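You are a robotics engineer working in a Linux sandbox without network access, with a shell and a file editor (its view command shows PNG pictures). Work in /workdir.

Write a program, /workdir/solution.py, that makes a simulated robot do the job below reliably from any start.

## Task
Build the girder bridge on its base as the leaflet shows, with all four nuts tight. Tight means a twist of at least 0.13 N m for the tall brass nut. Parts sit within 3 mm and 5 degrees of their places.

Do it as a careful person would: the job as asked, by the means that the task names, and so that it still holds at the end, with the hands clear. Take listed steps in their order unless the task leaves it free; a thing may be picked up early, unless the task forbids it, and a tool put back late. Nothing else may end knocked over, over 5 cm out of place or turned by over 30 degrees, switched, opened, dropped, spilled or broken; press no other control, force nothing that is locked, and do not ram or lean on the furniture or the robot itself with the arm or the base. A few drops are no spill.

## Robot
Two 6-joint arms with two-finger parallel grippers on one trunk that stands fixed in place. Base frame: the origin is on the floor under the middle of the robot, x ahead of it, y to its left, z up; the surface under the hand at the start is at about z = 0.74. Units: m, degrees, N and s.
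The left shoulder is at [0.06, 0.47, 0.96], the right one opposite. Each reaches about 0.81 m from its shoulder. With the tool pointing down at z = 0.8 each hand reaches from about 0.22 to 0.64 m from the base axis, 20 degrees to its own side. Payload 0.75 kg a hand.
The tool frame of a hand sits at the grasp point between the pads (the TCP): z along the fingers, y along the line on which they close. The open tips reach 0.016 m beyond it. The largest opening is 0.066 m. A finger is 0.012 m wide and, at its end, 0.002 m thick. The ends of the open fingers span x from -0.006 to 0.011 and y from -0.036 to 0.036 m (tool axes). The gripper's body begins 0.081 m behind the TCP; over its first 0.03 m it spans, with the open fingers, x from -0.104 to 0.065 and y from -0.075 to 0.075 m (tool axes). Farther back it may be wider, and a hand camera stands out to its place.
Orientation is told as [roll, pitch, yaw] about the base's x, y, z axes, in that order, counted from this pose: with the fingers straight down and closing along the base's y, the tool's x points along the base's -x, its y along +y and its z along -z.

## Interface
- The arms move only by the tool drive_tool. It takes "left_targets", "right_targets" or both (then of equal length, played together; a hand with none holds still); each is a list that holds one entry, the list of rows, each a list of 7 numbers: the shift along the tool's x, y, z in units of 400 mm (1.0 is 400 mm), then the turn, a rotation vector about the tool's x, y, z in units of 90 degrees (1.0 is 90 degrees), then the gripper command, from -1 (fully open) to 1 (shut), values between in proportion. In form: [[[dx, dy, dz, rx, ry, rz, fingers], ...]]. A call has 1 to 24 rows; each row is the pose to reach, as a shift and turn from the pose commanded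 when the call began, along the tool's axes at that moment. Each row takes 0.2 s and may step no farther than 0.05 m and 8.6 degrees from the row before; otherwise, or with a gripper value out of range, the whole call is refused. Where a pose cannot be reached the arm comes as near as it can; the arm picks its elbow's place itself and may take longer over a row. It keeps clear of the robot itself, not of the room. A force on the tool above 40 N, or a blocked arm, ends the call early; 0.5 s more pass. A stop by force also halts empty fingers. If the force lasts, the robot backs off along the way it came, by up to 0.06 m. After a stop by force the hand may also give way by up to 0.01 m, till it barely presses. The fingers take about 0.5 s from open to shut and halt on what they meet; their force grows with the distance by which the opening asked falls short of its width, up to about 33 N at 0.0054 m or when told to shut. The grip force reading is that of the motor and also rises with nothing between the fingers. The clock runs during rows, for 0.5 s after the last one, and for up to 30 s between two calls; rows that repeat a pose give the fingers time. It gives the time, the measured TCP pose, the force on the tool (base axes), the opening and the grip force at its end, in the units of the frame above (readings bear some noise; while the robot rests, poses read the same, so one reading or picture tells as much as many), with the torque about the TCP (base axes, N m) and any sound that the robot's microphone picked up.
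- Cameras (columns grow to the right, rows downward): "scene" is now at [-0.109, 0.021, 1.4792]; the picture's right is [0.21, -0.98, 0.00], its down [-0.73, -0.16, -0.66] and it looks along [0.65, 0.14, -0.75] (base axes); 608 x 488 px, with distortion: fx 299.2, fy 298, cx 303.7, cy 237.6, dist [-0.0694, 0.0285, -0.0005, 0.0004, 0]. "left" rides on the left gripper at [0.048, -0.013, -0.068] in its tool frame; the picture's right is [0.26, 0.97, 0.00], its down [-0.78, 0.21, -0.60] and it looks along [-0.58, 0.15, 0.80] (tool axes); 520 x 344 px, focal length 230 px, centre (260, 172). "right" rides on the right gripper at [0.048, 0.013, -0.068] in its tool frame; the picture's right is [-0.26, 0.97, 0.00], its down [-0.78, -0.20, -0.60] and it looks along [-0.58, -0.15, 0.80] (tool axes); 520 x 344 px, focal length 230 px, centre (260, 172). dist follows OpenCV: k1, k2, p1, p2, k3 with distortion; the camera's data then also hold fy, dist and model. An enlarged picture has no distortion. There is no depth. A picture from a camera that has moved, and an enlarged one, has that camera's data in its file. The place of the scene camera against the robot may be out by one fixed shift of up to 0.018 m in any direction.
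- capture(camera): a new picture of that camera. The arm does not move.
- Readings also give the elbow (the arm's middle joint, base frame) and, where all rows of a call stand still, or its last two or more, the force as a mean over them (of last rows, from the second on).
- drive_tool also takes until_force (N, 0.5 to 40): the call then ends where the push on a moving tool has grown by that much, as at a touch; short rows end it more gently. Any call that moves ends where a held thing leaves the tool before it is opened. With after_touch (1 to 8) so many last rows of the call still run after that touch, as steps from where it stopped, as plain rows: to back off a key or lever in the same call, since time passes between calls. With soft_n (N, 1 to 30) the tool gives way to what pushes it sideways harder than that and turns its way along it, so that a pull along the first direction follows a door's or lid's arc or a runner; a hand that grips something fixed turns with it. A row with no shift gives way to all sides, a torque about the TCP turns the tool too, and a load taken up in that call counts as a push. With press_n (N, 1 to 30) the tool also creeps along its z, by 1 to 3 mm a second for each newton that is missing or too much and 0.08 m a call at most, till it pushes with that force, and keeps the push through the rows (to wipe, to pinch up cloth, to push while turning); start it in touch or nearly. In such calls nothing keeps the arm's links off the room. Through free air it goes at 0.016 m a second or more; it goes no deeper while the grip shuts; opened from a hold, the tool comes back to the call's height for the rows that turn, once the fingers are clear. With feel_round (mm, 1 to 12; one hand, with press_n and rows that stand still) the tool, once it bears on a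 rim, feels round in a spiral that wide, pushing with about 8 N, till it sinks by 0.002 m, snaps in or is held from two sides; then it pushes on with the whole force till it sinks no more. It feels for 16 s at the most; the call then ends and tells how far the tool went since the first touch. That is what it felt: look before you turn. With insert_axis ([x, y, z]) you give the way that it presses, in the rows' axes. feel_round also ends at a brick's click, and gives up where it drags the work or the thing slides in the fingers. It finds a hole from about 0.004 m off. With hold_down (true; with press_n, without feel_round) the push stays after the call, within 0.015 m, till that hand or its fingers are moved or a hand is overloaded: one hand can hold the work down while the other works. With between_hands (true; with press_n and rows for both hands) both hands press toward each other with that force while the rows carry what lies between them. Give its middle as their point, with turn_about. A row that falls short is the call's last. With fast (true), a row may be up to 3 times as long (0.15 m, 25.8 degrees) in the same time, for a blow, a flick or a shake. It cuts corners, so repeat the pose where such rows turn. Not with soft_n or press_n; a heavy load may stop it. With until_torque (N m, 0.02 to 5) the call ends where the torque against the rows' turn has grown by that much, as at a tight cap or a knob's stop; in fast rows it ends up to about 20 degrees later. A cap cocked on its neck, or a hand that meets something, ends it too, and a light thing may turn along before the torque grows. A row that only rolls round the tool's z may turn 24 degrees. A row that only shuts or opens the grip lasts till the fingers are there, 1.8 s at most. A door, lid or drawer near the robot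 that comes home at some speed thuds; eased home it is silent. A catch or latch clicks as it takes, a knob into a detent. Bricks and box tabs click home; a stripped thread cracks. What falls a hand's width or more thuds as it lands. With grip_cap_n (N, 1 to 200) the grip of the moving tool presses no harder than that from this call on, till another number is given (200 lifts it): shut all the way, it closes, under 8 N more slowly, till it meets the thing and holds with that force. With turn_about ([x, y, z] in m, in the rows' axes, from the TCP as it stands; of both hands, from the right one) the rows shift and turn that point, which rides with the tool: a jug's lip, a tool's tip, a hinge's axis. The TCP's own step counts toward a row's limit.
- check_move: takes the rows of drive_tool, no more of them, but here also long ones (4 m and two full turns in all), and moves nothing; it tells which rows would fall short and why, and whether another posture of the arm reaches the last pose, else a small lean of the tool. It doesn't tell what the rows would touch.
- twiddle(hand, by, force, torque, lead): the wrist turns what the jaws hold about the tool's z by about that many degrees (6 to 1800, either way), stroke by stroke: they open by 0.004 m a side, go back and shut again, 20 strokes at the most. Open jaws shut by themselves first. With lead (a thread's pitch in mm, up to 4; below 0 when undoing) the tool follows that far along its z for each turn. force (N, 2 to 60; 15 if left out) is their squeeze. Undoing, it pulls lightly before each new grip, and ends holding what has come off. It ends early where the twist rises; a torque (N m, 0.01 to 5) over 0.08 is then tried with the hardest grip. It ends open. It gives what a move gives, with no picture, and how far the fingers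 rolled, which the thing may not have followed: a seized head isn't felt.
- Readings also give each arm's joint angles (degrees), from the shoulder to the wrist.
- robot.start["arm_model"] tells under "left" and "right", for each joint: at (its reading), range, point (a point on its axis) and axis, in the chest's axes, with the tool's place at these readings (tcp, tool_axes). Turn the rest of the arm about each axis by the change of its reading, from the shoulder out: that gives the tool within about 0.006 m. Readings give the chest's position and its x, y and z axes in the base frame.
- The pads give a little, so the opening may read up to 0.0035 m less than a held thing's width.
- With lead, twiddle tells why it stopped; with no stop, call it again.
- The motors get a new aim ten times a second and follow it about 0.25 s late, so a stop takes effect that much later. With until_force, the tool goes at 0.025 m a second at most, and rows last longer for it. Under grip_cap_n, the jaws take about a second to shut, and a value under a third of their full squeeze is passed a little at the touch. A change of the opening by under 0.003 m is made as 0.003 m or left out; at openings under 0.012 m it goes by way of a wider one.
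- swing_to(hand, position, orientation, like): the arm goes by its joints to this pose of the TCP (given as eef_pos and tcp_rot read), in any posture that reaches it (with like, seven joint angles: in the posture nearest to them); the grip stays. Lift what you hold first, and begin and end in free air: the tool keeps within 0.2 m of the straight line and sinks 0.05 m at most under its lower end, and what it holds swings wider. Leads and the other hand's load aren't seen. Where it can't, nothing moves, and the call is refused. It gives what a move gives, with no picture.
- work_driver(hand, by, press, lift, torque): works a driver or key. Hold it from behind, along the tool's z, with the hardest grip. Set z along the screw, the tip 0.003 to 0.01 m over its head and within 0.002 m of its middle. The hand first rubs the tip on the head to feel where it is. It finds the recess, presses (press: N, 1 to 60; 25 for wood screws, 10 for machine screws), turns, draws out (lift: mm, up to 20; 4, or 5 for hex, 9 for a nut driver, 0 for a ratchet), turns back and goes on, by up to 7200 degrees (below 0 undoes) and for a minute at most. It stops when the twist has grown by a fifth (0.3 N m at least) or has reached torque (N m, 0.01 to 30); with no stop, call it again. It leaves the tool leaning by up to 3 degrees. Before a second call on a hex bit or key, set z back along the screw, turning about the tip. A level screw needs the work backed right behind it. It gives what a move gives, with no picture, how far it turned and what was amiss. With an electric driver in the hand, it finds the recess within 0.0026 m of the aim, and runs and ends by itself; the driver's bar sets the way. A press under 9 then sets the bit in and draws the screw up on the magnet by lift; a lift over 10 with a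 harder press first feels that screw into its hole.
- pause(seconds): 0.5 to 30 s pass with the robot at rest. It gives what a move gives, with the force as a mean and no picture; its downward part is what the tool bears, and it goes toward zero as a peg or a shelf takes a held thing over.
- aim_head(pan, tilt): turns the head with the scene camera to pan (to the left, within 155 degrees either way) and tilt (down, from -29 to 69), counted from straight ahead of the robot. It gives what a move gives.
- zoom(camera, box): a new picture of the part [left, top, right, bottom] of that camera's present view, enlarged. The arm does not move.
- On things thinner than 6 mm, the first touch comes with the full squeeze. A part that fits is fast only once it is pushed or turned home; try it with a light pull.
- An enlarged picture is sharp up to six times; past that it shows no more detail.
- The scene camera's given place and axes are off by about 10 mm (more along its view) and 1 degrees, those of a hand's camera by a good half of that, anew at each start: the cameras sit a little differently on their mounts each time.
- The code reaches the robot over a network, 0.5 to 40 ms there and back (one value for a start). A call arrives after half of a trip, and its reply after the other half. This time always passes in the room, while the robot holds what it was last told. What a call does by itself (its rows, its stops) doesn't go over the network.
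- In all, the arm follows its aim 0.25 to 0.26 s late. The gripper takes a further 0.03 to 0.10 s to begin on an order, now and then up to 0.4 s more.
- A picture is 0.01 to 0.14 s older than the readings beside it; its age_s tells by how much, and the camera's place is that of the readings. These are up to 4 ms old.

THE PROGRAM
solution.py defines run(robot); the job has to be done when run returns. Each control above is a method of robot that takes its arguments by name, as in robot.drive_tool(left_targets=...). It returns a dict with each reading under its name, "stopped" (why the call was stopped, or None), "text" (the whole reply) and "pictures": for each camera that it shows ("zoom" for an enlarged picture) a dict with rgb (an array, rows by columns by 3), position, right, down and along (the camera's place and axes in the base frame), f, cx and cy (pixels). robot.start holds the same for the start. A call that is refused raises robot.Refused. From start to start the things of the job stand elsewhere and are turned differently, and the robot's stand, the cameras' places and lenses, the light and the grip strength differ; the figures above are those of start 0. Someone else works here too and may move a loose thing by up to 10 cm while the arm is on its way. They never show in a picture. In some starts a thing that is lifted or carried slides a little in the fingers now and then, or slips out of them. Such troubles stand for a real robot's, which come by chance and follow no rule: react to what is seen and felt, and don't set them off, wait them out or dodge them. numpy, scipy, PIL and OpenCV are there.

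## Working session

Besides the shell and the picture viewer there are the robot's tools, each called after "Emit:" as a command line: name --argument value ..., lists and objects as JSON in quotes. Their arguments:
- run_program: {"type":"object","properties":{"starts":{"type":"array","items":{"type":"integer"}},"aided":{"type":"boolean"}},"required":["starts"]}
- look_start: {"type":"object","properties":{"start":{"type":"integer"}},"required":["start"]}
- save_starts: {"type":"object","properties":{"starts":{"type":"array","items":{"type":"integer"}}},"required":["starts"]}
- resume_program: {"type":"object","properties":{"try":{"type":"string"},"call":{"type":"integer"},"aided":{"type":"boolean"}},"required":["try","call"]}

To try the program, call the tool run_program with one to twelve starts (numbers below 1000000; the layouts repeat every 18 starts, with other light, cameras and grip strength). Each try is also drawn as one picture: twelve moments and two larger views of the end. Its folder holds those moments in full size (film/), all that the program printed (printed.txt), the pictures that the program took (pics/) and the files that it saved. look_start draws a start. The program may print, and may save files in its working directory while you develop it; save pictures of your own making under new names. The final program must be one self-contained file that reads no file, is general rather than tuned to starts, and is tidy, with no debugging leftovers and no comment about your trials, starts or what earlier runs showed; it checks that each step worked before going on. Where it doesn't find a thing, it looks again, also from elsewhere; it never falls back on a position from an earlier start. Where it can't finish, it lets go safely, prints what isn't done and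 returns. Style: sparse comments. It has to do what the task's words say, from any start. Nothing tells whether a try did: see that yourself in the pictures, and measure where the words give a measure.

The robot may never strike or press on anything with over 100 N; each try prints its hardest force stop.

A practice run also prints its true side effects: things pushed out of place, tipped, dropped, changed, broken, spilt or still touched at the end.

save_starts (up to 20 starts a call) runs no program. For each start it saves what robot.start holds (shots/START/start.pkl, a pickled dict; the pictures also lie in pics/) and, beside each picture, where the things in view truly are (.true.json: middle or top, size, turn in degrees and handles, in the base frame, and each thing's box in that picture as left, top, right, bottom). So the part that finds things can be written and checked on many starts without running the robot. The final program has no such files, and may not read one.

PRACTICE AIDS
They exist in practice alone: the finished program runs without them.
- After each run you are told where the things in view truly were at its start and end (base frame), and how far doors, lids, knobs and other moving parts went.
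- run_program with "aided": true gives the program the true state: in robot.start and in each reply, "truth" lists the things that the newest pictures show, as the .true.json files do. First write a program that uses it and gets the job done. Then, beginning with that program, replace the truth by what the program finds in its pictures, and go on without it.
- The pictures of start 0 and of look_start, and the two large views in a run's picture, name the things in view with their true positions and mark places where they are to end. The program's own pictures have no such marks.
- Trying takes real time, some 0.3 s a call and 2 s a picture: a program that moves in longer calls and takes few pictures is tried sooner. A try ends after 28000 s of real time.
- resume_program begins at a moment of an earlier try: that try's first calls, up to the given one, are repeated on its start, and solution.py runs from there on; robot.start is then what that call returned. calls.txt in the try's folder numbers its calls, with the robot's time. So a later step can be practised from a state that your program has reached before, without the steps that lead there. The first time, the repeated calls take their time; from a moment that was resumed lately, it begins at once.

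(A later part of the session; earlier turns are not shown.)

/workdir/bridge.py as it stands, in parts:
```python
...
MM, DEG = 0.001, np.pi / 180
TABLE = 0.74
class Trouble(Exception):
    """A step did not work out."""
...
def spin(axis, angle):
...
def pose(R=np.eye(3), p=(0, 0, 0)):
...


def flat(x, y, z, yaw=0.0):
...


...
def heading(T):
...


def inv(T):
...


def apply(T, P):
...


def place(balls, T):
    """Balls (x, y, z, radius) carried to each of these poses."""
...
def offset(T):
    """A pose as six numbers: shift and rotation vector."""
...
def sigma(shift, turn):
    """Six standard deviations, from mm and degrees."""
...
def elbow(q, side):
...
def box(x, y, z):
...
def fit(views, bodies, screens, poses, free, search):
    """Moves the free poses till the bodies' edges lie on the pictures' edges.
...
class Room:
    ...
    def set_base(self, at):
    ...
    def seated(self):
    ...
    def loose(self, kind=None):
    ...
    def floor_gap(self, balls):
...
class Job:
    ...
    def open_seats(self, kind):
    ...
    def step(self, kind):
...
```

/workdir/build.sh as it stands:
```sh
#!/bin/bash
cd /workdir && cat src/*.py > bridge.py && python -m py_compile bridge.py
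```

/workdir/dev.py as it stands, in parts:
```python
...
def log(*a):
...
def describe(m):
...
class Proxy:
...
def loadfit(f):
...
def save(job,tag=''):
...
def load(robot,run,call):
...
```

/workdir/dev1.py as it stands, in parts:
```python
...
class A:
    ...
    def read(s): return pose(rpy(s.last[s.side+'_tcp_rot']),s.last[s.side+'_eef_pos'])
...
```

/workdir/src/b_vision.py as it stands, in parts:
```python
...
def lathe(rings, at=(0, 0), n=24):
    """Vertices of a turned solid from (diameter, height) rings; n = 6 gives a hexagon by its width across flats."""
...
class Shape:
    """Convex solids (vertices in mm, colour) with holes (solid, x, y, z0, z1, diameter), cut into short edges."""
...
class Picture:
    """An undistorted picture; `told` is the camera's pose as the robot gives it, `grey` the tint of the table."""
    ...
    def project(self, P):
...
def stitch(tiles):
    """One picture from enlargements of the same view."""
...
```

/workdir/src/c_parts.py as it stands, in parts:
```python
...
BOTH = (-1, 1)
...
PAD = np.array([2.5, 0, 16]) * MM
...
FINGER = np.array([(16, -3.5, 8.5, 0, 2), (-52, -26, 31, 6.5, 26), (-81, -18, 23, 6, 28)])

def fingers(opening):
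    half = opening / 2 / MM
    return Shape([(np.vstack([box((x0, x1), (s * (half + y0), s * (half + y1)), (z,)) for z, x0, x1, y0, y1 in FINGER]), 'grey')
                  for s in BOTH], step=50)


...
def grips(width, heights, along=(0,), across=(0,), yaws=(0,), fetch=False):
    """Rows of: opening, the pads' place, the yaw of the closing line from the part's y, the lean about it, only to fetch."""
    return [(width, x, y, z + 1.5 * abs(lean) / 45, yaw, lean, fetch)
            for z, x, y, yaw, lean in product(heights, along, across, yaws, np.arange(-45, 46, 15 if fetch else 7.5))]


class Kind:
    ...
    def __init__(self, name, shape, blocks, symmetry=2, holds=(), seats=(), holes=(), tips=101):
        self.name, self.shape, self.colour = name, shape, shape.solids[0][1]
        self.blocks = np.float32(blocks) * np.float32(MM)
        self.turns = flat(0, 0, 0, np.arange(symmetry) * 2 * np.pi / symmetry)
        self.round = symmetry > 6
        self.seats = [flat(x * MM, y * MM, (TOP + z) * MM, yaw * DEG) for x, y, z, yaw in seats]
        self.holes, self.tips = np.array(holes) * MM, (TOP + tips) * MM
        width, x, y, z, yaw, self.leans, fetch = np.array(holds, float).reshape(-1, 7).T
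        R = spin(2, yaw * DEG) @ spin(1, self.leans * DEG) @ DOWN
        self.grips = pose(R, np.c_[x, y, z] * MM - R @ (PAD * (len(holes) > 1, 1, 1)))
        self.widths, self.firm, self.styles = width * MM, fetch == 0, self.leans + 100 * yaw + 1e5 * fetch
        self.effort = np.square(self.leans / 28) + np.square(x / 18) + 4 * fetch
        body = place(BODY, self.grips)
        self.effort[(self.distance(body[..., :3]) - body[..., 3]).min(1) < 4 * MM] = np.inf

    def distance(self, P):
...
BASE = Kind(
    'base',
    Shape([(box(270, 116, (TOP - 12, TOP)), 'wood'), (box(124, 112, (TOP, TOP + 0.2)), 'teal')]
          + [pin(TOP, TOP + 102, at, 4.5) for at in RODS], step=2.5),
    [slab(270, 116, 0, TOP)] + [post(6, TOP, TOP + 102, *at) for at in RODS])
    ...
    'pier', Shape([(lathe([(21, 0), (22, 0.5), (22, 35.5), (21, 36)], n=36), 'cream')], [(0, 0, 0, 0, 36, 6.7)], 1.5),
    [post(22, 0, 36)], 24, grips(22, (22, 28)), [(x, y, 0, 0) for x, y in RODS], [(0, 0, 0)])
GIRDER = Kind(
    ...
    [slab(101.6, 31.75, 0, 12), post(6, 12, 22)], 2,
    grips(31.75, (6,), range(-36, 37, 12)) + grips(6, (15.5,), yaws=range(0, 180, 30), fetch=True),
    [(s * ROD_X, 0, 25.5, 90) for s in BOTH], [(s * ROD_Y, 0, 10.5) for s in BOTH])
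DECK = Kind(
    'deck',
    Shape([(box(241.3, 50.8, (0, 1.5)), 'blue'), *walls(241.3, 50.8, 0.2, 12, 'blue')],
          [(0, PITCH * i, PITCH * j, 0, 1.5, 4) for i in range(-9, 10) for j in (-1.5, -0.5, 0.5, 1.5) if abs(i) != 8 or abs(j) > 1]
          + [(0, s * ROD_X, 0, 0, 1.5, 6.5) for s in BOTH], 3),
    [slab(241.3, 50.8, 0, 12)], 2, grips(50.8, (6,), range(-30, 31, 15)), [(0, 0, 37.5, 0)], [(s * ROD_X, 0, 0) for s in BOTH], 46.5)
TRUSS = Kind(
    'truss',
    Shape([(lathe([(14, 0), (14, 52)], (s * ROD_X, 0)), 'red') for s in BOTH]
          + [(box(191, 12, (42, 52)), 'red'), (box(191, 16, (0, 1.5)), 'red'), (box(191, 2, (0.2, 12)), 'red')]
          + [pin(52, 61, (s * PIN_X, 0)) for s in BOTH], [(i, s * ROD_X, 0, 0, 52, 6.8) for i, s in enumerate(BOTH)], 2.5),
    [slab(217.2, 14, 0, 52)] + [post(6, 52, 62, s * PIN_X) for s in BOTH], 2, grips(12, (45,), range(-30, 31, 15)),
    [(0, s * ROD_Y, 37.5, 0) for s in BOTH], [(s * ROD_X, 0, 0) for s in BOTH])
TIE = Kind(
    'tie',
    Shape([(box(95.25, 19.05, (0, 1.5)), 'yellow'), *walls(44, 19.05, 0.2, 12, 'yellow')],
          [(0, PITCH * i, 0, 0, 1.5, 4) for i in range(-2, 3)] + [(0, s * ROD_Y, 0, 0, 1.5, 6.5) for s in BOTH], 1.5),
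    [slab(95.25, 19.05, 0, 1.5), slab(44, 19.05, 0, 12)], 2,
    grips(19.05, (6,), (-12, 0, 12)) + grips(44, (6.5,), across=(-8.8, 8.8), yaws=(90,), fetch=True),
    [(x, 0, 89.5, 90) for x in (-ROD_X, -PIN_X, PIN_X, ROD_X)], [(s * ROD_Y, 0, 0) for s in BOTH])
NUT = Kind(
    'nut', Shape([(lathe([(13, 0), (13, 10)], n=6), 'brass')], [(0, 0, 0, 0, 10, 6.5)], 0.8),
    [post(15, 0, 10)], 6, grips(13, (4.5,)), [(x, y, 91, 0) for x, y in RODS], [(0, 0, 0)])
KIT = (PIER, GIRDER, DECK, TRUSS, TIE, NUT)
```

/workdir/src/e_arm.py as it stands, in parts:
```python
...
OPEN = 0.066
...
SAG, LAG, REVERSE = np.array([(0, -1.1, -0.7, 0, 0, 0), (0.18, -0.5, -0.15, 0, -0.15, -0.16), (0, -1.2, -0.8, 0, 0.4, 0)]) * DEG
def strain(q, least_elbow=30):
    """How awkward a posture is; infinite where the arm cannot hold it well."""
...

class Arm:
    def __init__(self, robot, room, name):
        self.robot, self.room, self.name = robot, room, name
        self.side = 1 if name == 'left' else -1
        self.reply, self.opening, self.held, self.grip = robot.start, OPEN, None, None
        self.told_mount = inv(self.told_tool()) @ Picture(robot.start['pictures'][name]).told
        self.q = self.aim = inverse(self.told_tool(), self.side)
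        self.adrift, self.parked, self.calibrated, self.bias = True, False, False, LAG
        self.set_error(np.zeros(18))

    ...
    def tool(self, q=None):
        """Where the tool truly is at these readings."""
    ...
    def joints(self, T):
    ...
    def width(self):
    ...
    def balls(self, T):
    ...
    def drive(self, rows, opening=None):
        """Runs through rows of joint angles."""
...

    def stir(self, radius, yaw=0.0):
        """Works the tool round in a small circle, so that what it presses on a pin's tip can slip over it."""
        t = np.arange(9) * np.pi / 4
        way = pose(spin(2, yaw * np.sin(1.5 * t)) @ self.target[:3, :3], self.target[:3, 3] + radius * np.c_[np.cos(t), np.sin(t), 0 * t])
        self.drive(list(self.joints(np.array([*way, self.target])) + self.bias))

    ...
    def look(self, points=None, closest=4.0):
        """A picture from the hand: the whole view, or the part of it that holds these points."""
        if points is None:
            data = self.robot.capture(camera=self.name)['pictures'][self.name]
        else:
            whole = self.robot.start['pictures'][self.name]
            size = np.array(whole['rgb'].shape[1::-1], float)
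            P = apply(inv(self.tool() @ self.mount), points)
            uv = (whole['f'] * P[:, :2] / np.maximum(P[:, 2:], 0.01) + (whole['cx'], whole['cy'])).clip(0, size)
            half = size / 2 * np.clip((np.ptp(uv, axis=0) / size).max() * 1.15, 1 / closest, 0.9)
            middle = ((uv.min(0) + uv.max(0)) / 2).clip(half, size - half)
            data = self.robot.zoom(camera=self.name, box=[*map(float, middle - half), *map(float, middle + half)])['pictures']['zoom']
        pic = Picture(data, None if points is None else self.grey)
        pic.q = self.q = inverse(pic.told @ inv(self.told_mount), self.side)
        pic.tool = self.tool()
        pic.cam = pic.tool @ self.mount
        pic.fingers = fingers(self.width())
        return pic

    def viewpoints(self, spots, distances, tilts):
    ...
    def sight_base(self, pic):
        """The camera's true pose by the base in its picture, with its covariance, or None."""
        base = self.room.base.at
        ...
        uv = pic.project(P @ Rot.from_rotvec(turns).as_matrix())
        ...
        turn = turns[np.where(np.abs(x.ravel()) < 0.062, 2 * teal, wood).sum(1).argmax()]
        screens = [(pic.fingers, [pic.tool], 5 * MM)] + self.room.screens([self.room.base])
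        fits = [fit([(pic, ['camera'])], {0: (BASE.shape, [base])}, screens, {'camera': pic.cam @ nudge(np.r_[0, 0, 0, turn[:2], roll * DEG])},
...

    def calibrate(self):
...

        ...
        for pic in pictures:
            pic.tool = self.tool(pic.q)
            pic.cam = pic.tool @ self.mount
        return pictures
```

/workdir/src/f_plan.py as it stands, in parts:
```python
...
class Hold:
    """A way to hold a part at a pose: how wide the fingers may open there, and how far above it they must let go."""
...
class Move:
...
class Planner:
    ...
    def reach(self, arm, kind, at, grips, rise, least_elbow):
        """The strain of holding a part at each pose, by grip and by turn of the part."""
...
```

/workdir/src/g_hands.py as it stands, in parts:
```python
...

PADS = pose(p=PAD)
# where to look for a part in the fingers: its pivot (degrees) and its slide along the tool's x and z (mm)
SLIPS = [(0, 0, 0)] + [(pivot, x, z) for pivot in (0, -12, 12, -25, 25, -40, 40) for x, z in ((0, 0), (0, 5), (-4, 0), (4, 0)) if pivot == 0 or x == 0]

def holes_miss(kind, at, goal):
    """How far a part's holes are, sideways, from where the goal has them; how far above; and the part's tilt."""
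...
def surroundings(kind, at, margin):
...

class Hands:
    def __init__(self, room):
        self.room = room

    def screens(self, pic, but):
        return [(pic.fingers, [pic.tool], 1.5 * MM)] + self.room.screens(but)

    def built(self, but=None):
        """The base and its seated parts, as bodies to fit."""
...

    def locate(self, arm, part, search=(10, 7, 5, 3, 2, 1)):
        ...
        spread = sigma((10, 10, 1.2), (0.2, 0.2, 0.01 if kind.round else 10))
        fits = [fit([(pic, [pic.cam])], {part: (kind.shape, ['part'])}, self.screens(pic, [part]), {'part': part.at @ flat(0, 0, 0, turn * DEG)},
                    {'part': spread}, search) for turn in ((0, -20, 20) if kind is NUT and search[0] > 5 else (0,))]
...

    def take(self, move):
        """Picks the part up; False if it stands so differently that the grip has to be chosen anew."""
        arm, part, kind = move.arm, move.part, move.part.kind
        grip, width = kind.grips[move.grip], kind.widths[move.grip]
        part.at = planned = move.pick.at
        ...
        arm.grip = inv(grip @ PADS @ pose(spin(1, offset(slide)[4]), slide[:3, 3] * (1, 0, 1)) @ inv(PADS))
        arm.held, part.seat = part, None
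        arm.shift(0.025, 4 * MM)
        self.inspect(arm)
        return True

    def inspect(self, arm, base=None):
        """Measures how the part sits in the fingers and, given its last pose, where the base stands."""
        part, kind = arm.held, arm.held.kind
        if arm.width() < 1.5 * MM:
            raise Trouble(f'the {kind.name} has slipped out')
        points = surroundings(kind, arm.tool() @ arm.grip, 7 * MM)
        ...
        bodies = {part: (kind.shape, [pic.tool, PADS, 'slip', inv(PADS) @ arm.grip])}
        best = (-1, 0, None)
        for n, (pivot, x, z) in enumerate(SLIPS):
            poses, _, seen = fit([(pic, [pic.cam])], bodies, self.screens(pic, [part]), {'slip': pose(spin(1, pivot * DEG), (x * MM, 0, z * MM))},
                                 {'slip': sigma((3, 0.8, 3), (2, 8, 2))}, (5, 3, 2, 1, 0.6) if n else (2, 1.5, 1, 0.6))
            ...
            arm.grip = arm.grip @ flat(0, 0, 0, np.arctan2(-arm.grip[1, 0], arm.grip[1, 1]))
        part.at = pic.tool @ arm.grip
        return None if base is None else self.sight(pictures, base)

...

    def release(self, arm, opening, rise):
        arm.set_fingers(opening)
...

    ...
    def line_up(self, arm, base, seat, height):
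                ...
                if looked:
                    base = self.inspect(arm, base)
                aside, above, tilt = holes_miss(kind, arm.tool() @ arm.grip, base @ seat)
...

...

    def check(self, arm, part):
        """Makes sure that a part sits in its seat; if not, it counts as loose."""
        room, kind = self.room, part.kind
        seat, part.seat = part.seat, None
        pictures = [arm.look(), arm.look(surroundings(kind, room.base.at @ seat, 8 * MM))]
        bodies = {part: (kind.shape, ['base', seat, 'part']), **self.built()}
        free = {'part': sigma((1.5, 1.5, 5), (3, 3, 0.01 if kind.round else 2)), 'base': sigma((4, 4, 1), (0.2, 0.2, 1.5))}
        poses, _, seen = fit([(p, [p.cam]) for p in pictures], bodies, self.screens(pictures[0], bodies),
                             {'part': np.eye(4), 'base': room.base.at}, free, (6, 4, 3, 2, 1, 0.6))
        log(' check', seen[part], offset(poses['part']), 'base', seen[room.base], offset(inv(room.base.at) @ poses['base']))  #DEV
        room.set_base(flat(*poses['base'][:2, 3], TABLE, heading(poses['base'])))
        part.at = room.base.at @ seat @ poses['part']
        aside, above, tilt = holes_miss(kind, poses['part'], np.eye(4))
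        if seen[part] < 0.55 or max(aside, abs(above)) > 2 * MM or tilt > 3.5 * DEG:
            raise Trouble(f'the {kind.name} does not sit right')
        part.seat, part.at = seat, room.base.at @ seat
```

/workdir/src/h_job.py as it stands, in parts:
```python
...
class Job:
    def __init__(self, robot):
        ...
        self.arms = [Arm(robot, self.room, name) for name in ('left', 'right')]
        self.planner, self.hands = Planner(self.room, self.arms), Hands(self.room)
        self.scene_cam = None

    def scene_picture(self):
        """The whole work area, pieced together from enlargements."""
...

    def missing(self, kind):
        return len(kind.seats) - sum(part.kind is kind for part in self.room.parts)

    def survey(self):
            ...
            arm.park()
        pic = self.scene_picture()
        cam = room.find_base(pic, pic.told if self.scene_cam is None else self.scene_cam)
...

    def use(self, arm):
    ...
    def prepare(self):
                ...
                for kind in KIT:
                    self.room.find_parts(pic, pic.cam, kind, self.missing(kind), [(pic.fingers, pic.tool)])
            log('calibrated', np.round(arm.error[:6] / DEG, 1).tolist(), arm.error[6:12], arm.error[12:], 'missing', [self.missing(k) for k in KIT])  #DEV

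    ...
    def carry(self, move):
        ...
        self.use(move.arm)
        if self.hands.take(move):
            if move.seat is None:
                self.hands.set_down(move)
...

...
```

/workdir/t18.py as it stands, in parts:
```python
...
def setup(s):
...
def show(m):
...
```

View /workdir/v/a.png

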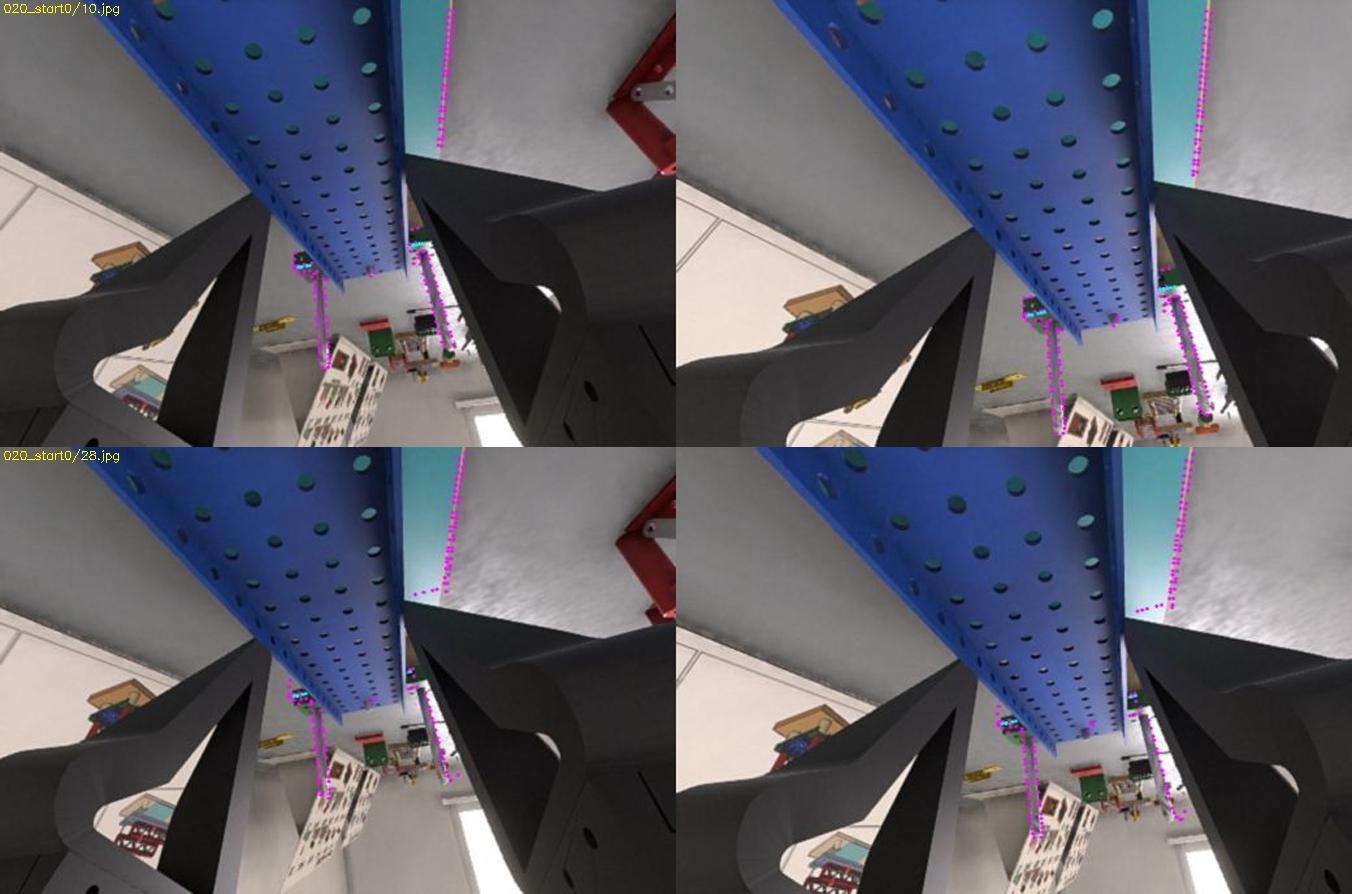

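```bash
cd /workdir
python - <<'E'
s=open('src/c_parts.py').read()
s=s.replace('''def fingers(opening):
    half = opening / 2 / MM
    return Shape([(np.vstack([box((x0, x1), (s * (half + y0), s * (half + y1)), (z,)) for z, x0, x1, y0, y1 in FINGER]), 'grey')
                  for s in BOTH], step=50)
''','''def hand_shape(opening):
    half = opening / 2 / MM
    fingers = [np.vstack([box((x0, x1), (s * (half + y0), s * (half + y1)), (z,)) for z, x0, x1, y0, y1 in FINGER]) for s in BOTH]
    body = [box(54, 156, (-104, -81)), box((-115, 30), 70, (-160, -100)), lathe([(90, -240), (90, -150)], n=8)]
    return Shape([(V, 'grey') for V in fingers + body], step=200)


FOREARM_SHAPE = Shape([(box((-30, 330), 80, (-35, 35)), 'grey')], step=400)
''')
s=s.replace('''the pads' place, the yaw''','''the fingertips' place, the yaw''')
s=s.replace("z + 1.5 * abs(lean) / 45","z + 6 * abs(np.sin(lean * DEG))")
s=s.replace("grips(22, (22, 28))","grips(22, (19, 25))").replace("grips(31.75, (6,),","grips(31.75, (3,),").replace("grips(6, (15.5,),","grips(6, (13.6,),")
s=s.replace("grips(50.8, (6,),","grips(50.8, (2.5,),").replace("grips(12, (45,),","grips(12, (43,),").replace("grips(19.05, (6,),","grips(19.05, (3,),").replace("grips(44, (6.5,),","grips(44, (3.5,),").replace("grips(13, (4.5,))","grips(13, (2.5,))")
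s=s.replace("np.square(x / 18) + 4 * fetch","np.square(x / 18) + 4 * fetch + 0.03 * (z - z.min(initial=99)) * (fetch == 0)")
open('src/c_parts.py','w').write(s)

s=open('src/e_arm.py').read()
s=s.replace('''        pic.tool = self.tool()
        pic.cam = pic.tool @ self.mount
        pic.fingers = fingers(self.width())
        return pic
''','''        pic.cam = self.tool() @ self.mount
        return pic

    def screens(self):
        return [(hand_shape(self.width()), [self.tool()], 1.5 * MM), (FOREARM_SHAPE, [self.stand @ elbow(self.q + self.error[:6], self.side)], 0)]
''')
s=s.replace("screens = [(pic.fingers, [pic.tool], 5 * MM)] + self","screens = [(hand_shape(self.width()), [self.tool()], 5 * MM)] + self")
s=s.replace('''            pic.tool = self.tool(pic.q)
            pic.cam = pic.tool @ self.mount
''','''            pic.cam = self.tool(pic.q) @ self.mount
''')
a=s.index("            whole = self.robot.start['pictures'][self.name]"); b=s.index("        pic = Picture(data, None")
s=s[:a]+"            data = enlarge(self.robot, self.name, apply(inv(self.tool() @ self.mount), points), closest)\n"+s[b:]
s=s.replace('''class Arm:
''','''def enlarge(robot, camera, P, closest):
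    """The part of a camera's view that holds these points, which are given in its own axes."""
    whole = robot.start['pictures'][camera]
    size = np.array(whole['rgb'].shape[1::-1], float)
    uv = (whole['f'] * P[:, :2] / np.maximum(P[:, 2:], 0.01) + (whole['cx'], whole['cy'])).clip(0, size)
    half = size / 2 * np.clip((np.ptp(uv, axis=0) / size).max() * 1.15, 1 / closest, 0.9)
    middle = ((uv.min(0) + uv.max(0)) / 2).clip(half, size - half)
    return robot.zoom(camera=camera, box=[*map(float, middle - half), *map(float, middle + half)])['pictures']['zoom']


class Scene:
    """The camera on the head; `cam` is its true pose."""

    def __init__(self, robot):
        self.robot, self.cam, self.grey = robot, None, None

    def panorama(self):
        """The whole work area, pieced together from enlargements."""
        whole = self.robot.start['pictures']['scene']
        view, size = Picture(whole), np.array(whole['rgb'].shape[1::-1])
        uv = view.project(apply(inv(view.told), box((0.21, 0.86), (-0.66, 0.62), (TABLE + 0.02,))))
        low, high = np.maximum(uv.min(0), 0), np.minimum(uv.max(0), size)
        tile = size * whole['f'] / 1200
        corners = product(*[np.linspace(a, b - t, int(np.ceil((b - a) / (0.92 * t)))) for a, b, t in zip(low, high, tile)])
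        pic = Picture(stitch([self.robot.zoom(camera='scene', box=[*map(float, c), *map(float, c + tile)])['pictures']['zoom'] for c in corners]))
        self.grey = pic.grey
        return pic

    def look(self, points):
        return Picture(enlarge(self.robot, 'scene', apply(inv(self.cam), points), 6), self.grey)


class Arm:
''')
s=s.replace('''    def stir(self''','''    def glide(self, goal, step=3 * MM):
        """Goes on from the last stroke in a straight line, allowing for the joints that turn back."""
        turn, shift = heading(goal @ inv(self.target)), goal[:3, 3] - self.target[:3, 3]
        t = np.linspace(0, 1, int(max(np.linalg.norm(shift) / step, abs(turn) / DEG)) + 2)
        q = self.joints(pose(spin(2, t * turn) @ self.target[:3, :3], self.target[:3, 3] + np.outer(t, shift)))
        self.drive(list(q[1:] + self.bias + REVERSE * (np.diff(q, axis=0) * REVERSE > 0)))
        self.target = goal

    def stir(self''')
open('src/e_arm.py','w').write(s)

s=open('src/g_hands.py').read()
a=s.index("class Hands:"); b=s.index("    def built(")
s=s[:a]+'''class Hands:
    def __init__(self, room, scene):
        self.room, self.scene = room, scene

'''+s[b:]
s=s.replace("self.screens(pic, [part]), {'part'","arm.screens() + self.room.screens([part]), {'part'")
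s=s.replace("self.screens(pic, [part]), {'slip'","screens, {'slip'")
a=s.index("    def inspect(self"); b=s.index("        best = (-1, 0, None)")
s=s[:a]+'''    def inspect(self, arm):
        """Measures how the part sits in the fingers; gives the picture."""
        part, kind = arm.held, arm.held.kind
        if arm.width() < 1.5 * MM:
            raise Trouble(f'the {kind.name} has slipped out')
        pic = arm.look(surroundings(kind, arm.tool() @ arm.grip, 10 * MM))
        bodies = {part: (kind.shape, [arm.tool(), PADS, 'slip', inv(PADS) @ arm.grip])}
        screens = arm.screens() + self.room.screens([part])
'''+s[b:]
a=s.index("        part.at = pic.tool @ arm.grip"); b=s.index("    def release(self")
s=s[:a]+'''        part.at = arm.tool() @ arm.grip
        return pic

    def views(self, arm, close):
        """The base from the head and from the hand, whose pose may be off by a little ('hand')."""
        room = self.room
        pictures = [self.scene.look(surroundings(BASE, room.base.at, 5 * MM)), arm.look(), close]
        return list(zip(pictures, [[self.scene.cam]] + 2 * [[arm.tool(), 'hand', arm.mount]]))

    def sight(self, arm, views):
        """Measures where the base stands; gives its pose as this arm has to reckon with it."""
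        room, bodies = self.room, self.built()
        best = (-1, None)
        for search in ((4, 3, 2, 1, 0.6), (10, 7, 5, 3, 2, 1, 0.6), (25, 18, 12, 8, 6, 4, 3, 2, 1, 0.6)):
            poses, _, seen = fit(views, bodies, arm.screens() + room.screens(bodies), {'base': room.base.at, 'hand': np.eye(4)},
                                 {'base': sigma((search[0], search[0], 0.01), (0.01, 0.01, search[0] / 3)), 'hand': HAND_SIGMA}, search)
            if seen[None] > best[0] + 0.05:
                best = seen[None], poses
            if best[0] > 0.65:
                break
        share, poses = best
        log(' base', search[0], share, offset(inv(room.base.at) @ poses['base']), 'hand', offset(poses['hand']))  #DEV
        if share < 0.5:
            raise Trouble('the base is not where it was')
        room.set_base(poses['base'])
        return arm.tool() @ inv(arm.tool() @ poses['hand']) @ poses['base']

    def bearings(self, arm):
        """Measures both the held part and the base."""
        return self.sight(arm, self.views(arm, self.inspect(arm)))

'''+s[b:]
s=s.replace("base = self.inspect(arm, base)","base = self.bearings(arm)")
s=s.replace("PADS = pose(p=PAD)\n","PADS = pose(p=PAD)\nHAND_SIGMA = sigma(0.8, 0.15)\n")
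a=s.index("    def check(self")
s=s[:a]+'''    def check(self, arm, part):
        """Makes sure that a part sits in its seat; if not, it counts as loose."""
        room, kind = self.room, part.kind
        seat, part.seat = part.seat, None
        views = self.views(arm, arm.look(surroundings(kind, room.base.at @ seat, 8 * MM)))
        part.at = room.base.at @ seat
        self.sight(arm, views)
        free = {'part': sigma((1.5, 1.5, 5), (3, 3, 0.01 if kind.round else 2)), 'hand': HAND_SIGMA}
        poses, _, seen = fit(views, {part: (kind.shape, [room.base.at @ seat, 'part']), **self.built()}, arm.screens() + room.screens([part, *self.built()]),
                             {'part': np.eye(4), 'hand': np.eye(4), 'base': room.base.at}, free, (6, 4, 3, 2, 1, 0.6))
        log(' check', seen[part], offset(poses['part']))  #DEV
        part.at = room.base.at @ seat @ poses['part']
        aside, above, tilt = holes_miss(kind, poses['part'], np.eye(4))
        if seen[part] < 0.55 or max(aside, abs(above)) > 2 * MM or tilt > 3.5 * DEG:
            raise Trouble(f'the {kind.name} does not sit right')
        part.seat, part.at = seat, room.base.at @ seat

    def drag(self, move):
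        """Slides the base to a new place by its deck."""
        arm, deck = move.arm, move.part
        seat = deck.seat
        if not self.grasp(move):
            return
        start, goal = arm.target, move.put.at @ inv(deck.at) @ arm.target
        level, shift = arm.tool()[2, 3], goal[:3, 3] - start[:3, 3]
        press = 0.0
        for t in np.linspace(0, 1, int(np.linalg.norm(shift) / 0.012) + 2)[1:]:
            arm.glide(pose(spin(2, t * heading(goal @ inv(start))) @ start[:3, :3], start[:3, 3] + t * shift - (0, 0, press)))
            lifted = arm.tool()[2, 3] - level
            log(' drag', (arm.tool() - arm.target)[:3, 3] * 1e3, lifted * 1e3, offset(inv(arm.target) @ arm.tool())[3:] / DEG, arm.reply[arm.name + '_ft_force'], arm.width() * 1e3)  #DEV
            press += max(lifted - MM, 0)
        self.release(arm, move.pick.opening, 0.03)
        self.room.set_base(move.put.at @ inv(move.pick.at) @ self.room.base.at)
        self.check(arm, deck)


'''
a=s.index("    def take(self"); b=s.index("        arm, part, kind = move.arm, move.part, move.part.kind\n        grip, width")
s=s[:a]+'''    def grasp(self, move):
        """Shuts the fingers on the part; False if it stands so differently that the grip has to be chosen anew."""
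'''+s[b:]
s=s.replace('''        arm.held, part.seat = part, None
        arm.shift(0.025, 4 * MM)
        self.inspect(arm)
        return True
''','''        return True

    def lift(self, arm, part):
        arm.held, part.seat = part, None
        arm.shift(0.025, 4 * MM)
        self.inspect(arm)
''')
open('src/g_hands.py','w').write(s)

s=open('src/h_job.py').read()
a=s.index("    def scene_picture"); b=s.index("    def missing")
s=s[:a]+s[b:]
s=s.replace('''        self.planner, self.hands = Planner(self.room, self.arms), Hands(self.room)
        self.scene_cam = None
''','''        self.scene = Scene(robot)
        self.planner, self.hands = Planner(self.room, self.arms), Hands(self.room, self.scene)
''').replace("self.scene_picture()","self.scene.panorama()").replace("self.scene_cam","self.scene.cam").replace("[(pic.fingers, pic.tool)]","[(hand_shape(OPEN), arm.tool(pic.q))]")
s=s.replace('''        if self.hands.take(move):
''','''        if self.hands.grasp(move):
            self.hands.lift(move.arm, move.part)
''')
s+='''
    def draw_near(self):
        """Takes the next step in bringing the base within reach; False once it is."""
        plan = self.planner.station()
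        if plan is None:
            return False
        move, blockers, zone = plan
        log('station', describe(move), [part.kind.name for part in blockers])  #DEV
        if blockers:
            moves = [self.planner.aside(part, avoid=zone) for part in blockers]
            if not any(moves):
                raise Trouble(f'a {blockers[0].kind.name} is in the way of the base')
            self.carry(min(filter(None, moves), key=lambda m: m.cost))
        else:
            self.use(move.arm)
            self.hands.drag(move)
        return True
'''
open('src/h_job.py','w').write(s)

s=open('src/f_plan.py').read()
s=s.rstrip('\n')+'''

    def top_strain(self, bases):
        """For each pose of the base: the strain of putting on the trusses, ties and nuts, with a little reach to spare."""
        cost = np.zeros(len(bases))
        for kind in (NUT, TRUSS, TIE):
            grips = np.flatnonzero(kind.leans == 0 if kind is NUT else kind.firm & (kind.effort < 2.2) & (kind.leans % 15 == 0))
            for seat in kind.seats:
                k = np.flatnonzero(np.isfinite(cost))
                at = pose(p=(0.006, 0, 0)) @ bases[k] @ seat
                cost[k] += np.min([(self.reach(arm, kind, at, grips, 0.03, 30)[0].min(-1) + kind.effort[grips]).min(-1) for arm in self.arms], 0) if len(k) else 0
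        return cost

    def station(self):
        """How to slide the base within reach: the deck's move, the parts in the way, and a test for the way. None if it is in reach."""
        room, base = self.room, self.room.base.at
        if self.top_strain(base[None])[0] < 14:
            return None
        deck = next(part for part in room.seated() if part.kind is DECK)
        slides = np.array(list(product(np.arange(-0.18, 0.001, 0.01), np.arange(-0.2, 0.201, 0.01), (-12 * DEG, 0, 12 * DEG))))

        def slid(d):
            return flat(base[0, 3] + d[..., 0], base[1, 3] + d[..., 1], TABLE, heading(base) + d[..., 2])

        cost = self.top_strain(slid(slides)) + 50 * np.hypot(slides[:, 0], 1.5 * slides[:, 1]) + 8 * np.abs(slides[:, 2])
        rim = BASE.shape.skin[BASE.shape.skin[:, 2] < 5 * MM][::2]
        rim = np.c_[rim, np.zeros(len(rim))]
        picks = [self.picks(arm, deck) for arm in self.arms]
        best = (np.inf, None)
        for k in np.argsort(cost)[:400]:
            if cost[k] >= best[0]:
                break
            swept = place(rim, slid(np.outer(np.linspace(0.1, 1, 10), slides[k]))).reshape(-1, 4)
            blockers = [part for part in room.loose() if part.kind.distance(apply(inv(part.at), swept[:, :3])).min() < 0.011]
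            total = cost[k] + 3 * len(blockers) + 600 * max(0.015 - room.floor_gap(swept).min(), 0)
            if total < best[0]:
                moves = []
                for arm, holds in zip(self.arms, picks):
                    for grip, pick in holds.items():
                        at = slid(slides[k]) @ inv(base) @ pick.at
                        moves.append(Move(arm, deck, grip, pick, Hold(strain(arm.joints(at @ DECK.grips[grip])), at, pick.opening, 0)))
                move = min(moves, key=lambda m: m.cost, default=None)
                if move and total + move.cost / 4 < best[0]:
                    best = total + move.cost / 4, (move, blockers, ConvexHull(swept[:, :2]).equations)
        if best[1] is None:
            raise Trouble('the base cannot be brought within reach')
        move, blockers, zone = best[1]
        return move, blockers, lambda balls: ((balls[..., :2] @ zone[:, :2].T + zone[:, 2]).max(-1) < 0.025).any(-1)


'''
open('src/f_plan.py','w').write(s)
E
./build.sh; ls -d runs/012_start* | wc -l; cat > t21.py <<'E'
from t18 import *
for s in map(int,sys.argv[1:]):
    room,arms=setup(s); P=Planner(room,arms); print('==',s,room.base.at[:2,3],round(heading(room.base.at)/DEG),len(room.parts))
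    for k in KIT[:3]:
        for p,st in zip(room.loose(k),k.seats): p.seat=st
    room.set_base(room.base.at)
    for it in range(4):
        t=time.time(); pl=P.station()
        if pl is None: break
        m,b,z=pl; print('  ST',show(m),round(heading(m.put.at@inv(m.pick.at))/DEG),[p.kind.name for p in b],round(time.time()-t,1))
        if b:
            ms=[P.aside(p,avoid=z) for p in b]
            if not any(ms): print('  stuck'); break
            m=min(filter(None,ms),key=lambda m:m.cost); print('    ',show(m)); m.part.at=m.put.at
        else: room.set_base(m.put.at@inv(m.pick.at)@room.base.at); print('  strain',P.top_strain(room.base.at[None]))
E
python t21.py 0 1 2 3 4 5
```

```text
9Traceback (most recent call last):
  File "/workdir/t21.py", line 3, in <module>
    room,arms=setup(s); P=Planner(room,arms); print('==',s,room.base.at[:2,3],round(heading(room.base.at)/DEG),len(room.parts))
              ~~~~~^^^
  File "/workdir/t18.py", line 6, in setup
    sc,Z,out,txt=pickle.load(open(f'runs/012_start{s}/log.pkl','rb'))
                             ~~~~^^^^^^^^^^^^^^^^^^^^^^^^^^^^^^^^^^^
FileNotFoundError: [Errno 2] No such file or directory: 'runs/012_start0/log.pkl'
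```

```bash
cd /workdir; ls -d runs/012_start* | tr '\n' ' '; python t21.py $(ls -d runs/012_start* | sed 's/.*start//') 2>&1 | cut -c1-150
```

```text
runs/012_start10 runs/012_start12 runs/012_start14 runs/012_start15 runs/012_start16 runs/012_start3 runs/012_start4 runs/012_start7 runs/012_start9 == 10 [0.574 0.078] -90 17
  ST deck l lean -30 x0 c 2.1=0.7+0.2 drop 0 [0.574 0.078]->[0.434 0.028 0.793]  0 ['truss'] 0.4
     truss l lean -8 x0 c 1.1=0.0+0.0 drop 0 [ 0.398 -0.019]->[0.49 0.28 0.74] 
  ST deck l lean -30 x0 c 2.1=0.7+0.2 drop 0 [0.574 0.078]->[0.434 0.028 0.793]  0 [] 0.3
  strain [1.389]
== 12 [ 0.57  -0.075] -89 17
  ST deck r lean -30 x0 c 2.0=0.5+0.2 drop 0 [ 0.57  -0.075]->[ 0.45  -0.005  0.793]  0 [] 0.4
  strain [2.786]
== 14 [0.568 0.041] -86 17
  ST deck l lean -38 x0 c 2.5=0.2+0.4 drop 0 [0.568 0.041]->[0.438 0.041 0.793]  -12 [] 0.4
  strain [1.415]
== 15 [ 0.524 -0.233] -90 16
  ST deck r lean 0 x0 c 0.2=0.1+0.1 drop 0 [ 0.524 -0.233]->[ 0.484 -0.243  0.793]  0 [] 0.6
  strain [0.33]
== 16 [0.567 0.032] -89 16
  ST deck l lean 38 x0 c 3.2=0.9+0.4 drop 0 [0.567 0.032]->[0.437 0.052 0.793]  -12 ['truss'] 0.4
     truss l lean 0 x0 c 1.0=0.0+0.0 drop 0 [0.383 0.021]->[0.58 0.26 0.74] 
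  ST deck l lean 38 x0 c 3.2=0.9+0.4 drop 0 [0.567 0.032]->[0.437 0.052 0.793]  -12 [] 0.3
  strain [1.627]
== 3 [ 0.514 -0.296] -88 17
== 4 [ 0.513 -0.081] -88 17
  ST deck r lean -8 x0 c 0.4=0.2+0.1 drop 0 [ 0.513 -0.081]->[ 0.403 -0.061  0.793]  0 [] 0.6
  strain [0.548]
== 7 [ 0.561 -0.077] -90 17
  ST deck r lean -30 x0 c 1.8=0.2+0.4 drop 0 [ 0.561 -0.077]->[ 0.411 -0.157  0.793]  0 ['tie'] 0.6
     tie l lean 0 x0 c 0.4=0.1+0.0 drop 0 [0.435 0.028]->[0.43 0.1  0.74] 
  ST deck r lean -30 x0 c 1.8=0.2+0.4 drop 0 [ 0.561 -0.077]->[ 0.411 -0.157  0.793]  0 [] 0.4
  strain [0.412]
== 9 [ 0.514 -0.071] -89 17
  ST deck r lean -15 x0 c 0.6=0.1+0.1 drop 0 [ 0.514 -0.071]->[ 0.414 -0.081  0.793]  12 [] 0.6
  strain [1.557]
```

```bash
cd /workdir; sed -i 's/base\[None\])\[0\] < 14/base[None])[0] < 8/' src/f_plan.py; ./build.sh; tail -2 runs/020_start0/calls.txt; cat > solution.py <<'E'
import sys; sys.path.insert(0,'/workdir')
from dev import *
def run(robot):
    job=load(Proxy(robot),'020_start0',384)
    job.scene=Scene(job.robot); job.scene.cam=job.scene_cam; job.scene.panorama(); job.hands.scene=job.scene
    try:
        while job.draw_near(): save(job)
        for kind in (TRUSS,TIE):
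            while job.open_seats(kind):
                job.step(kind); save(job)
    except Exception:
        log(traceback.format_exc()); print(traceback.format_exc()[-100:])
E
```

```text
383 561.1 s capture
384 561.1 s zoom
```

Emit:
resume_program --try "020_start0" --call 384

```text
start 0: the program ran to its end; ended at 905 s after 288 calls; force stops 0; side effects: none; picture: runs/021_start0/film.png
truly, at the start (base frame, m): bridge base middle [0.528, -0.025, 0.798], turned -90.0 degrees; cream pier middle [0.651, 0.213, 0.758], turned 172.0 degrees; cream pier middle [0.695, 0.276, 0.758], turned -94.0 degrees; cream pier middle [0.559, 0.312, 0.758], turned -140.0 degrees; cream pier middle [0.624, 0.13, 0.758], turned 175.0 degrees; green cross girder middle [0.527, 0.168, 0.75], turned 3.0 degrees; green cross girder middle [0.368, 0.154, 0.75], turned -14.0 degrees; blue bridge deck middle [0.413, -0.025, 0.746], turned -90.0 degrees; red side truss middle [0.352, -0.072, 0.77], turned 83.0 degrees; red side truss middle [0.284, 0.038, 0.77], turned 91.0 degrees; yellow top tie middle [0.3, 0.303, 0.746], turned -102.0 degrees; yellow top tie middle [0.406, 0.326, 0.746], turned -105.0 degrees; yellow top tie middle [0.744, 0.364, 0.746], turned 18.0 degrees; yellow top tie middle [0.351, 0.269, 0.746], turned -88.0 degrees; tall brass nut middle [0.476, -0.239, 0.745], turned 135.0 degrees; tall brass nut middle [0.542, -0.232, 0.745], turned -141.0 degrees
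truly, at the end (base frame, m): bridge base middle [0.431, -0.024, 0.798], turned -91.0 degrees; cream pier middle [0.469, -0.126, 0.774], turned 155.0 degrees; cream pier middle [0.392, -0.125, 0.774], turned -124.0 degrees; cream pier middle [0.395, 0.078, 0.774], turned -172.0 degrees; cream pier middle [0.471, 0.077, 0.774], turned 141.0 degrees; green cross girder middle [0.432, 0.078, 0.792], turned -1.0 degrees; green cross girder middle [0.43, -0.126, 0.792], turned 179.0 degrees; blue bridge deck middle [0.43, -0.024, 0.799], turned -91.0 degrees; red side truss middle [0.465, -0.038, 0.839], turned 89.0 degrees; red side truss middle [0.394, -0.024, 0.824], turned 89.0 degrees; yellow top tie middle [0.3, 0.303, 0.746], turned -102.0 degrees; yellow top tie middle [0.406, 0.326, 0.746], turned -105.0 degrees; yellow top tie middle [0.744, 0.364, 0.746], turned 18.0 degrees; yellow top tie middle [0.351, 0.269, 0.746], turned -88.0 degrees; tall brass nut middle [0.476, -0.239, 0.745], turned 135.0 degrees; tall brass nut middle [0.542, -0.232, 0.745], turned -141.0 degrees
  raise Trouble(f'the {kind.name} does not sit right')
bridge.Trouble: the truss does not sit right
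```

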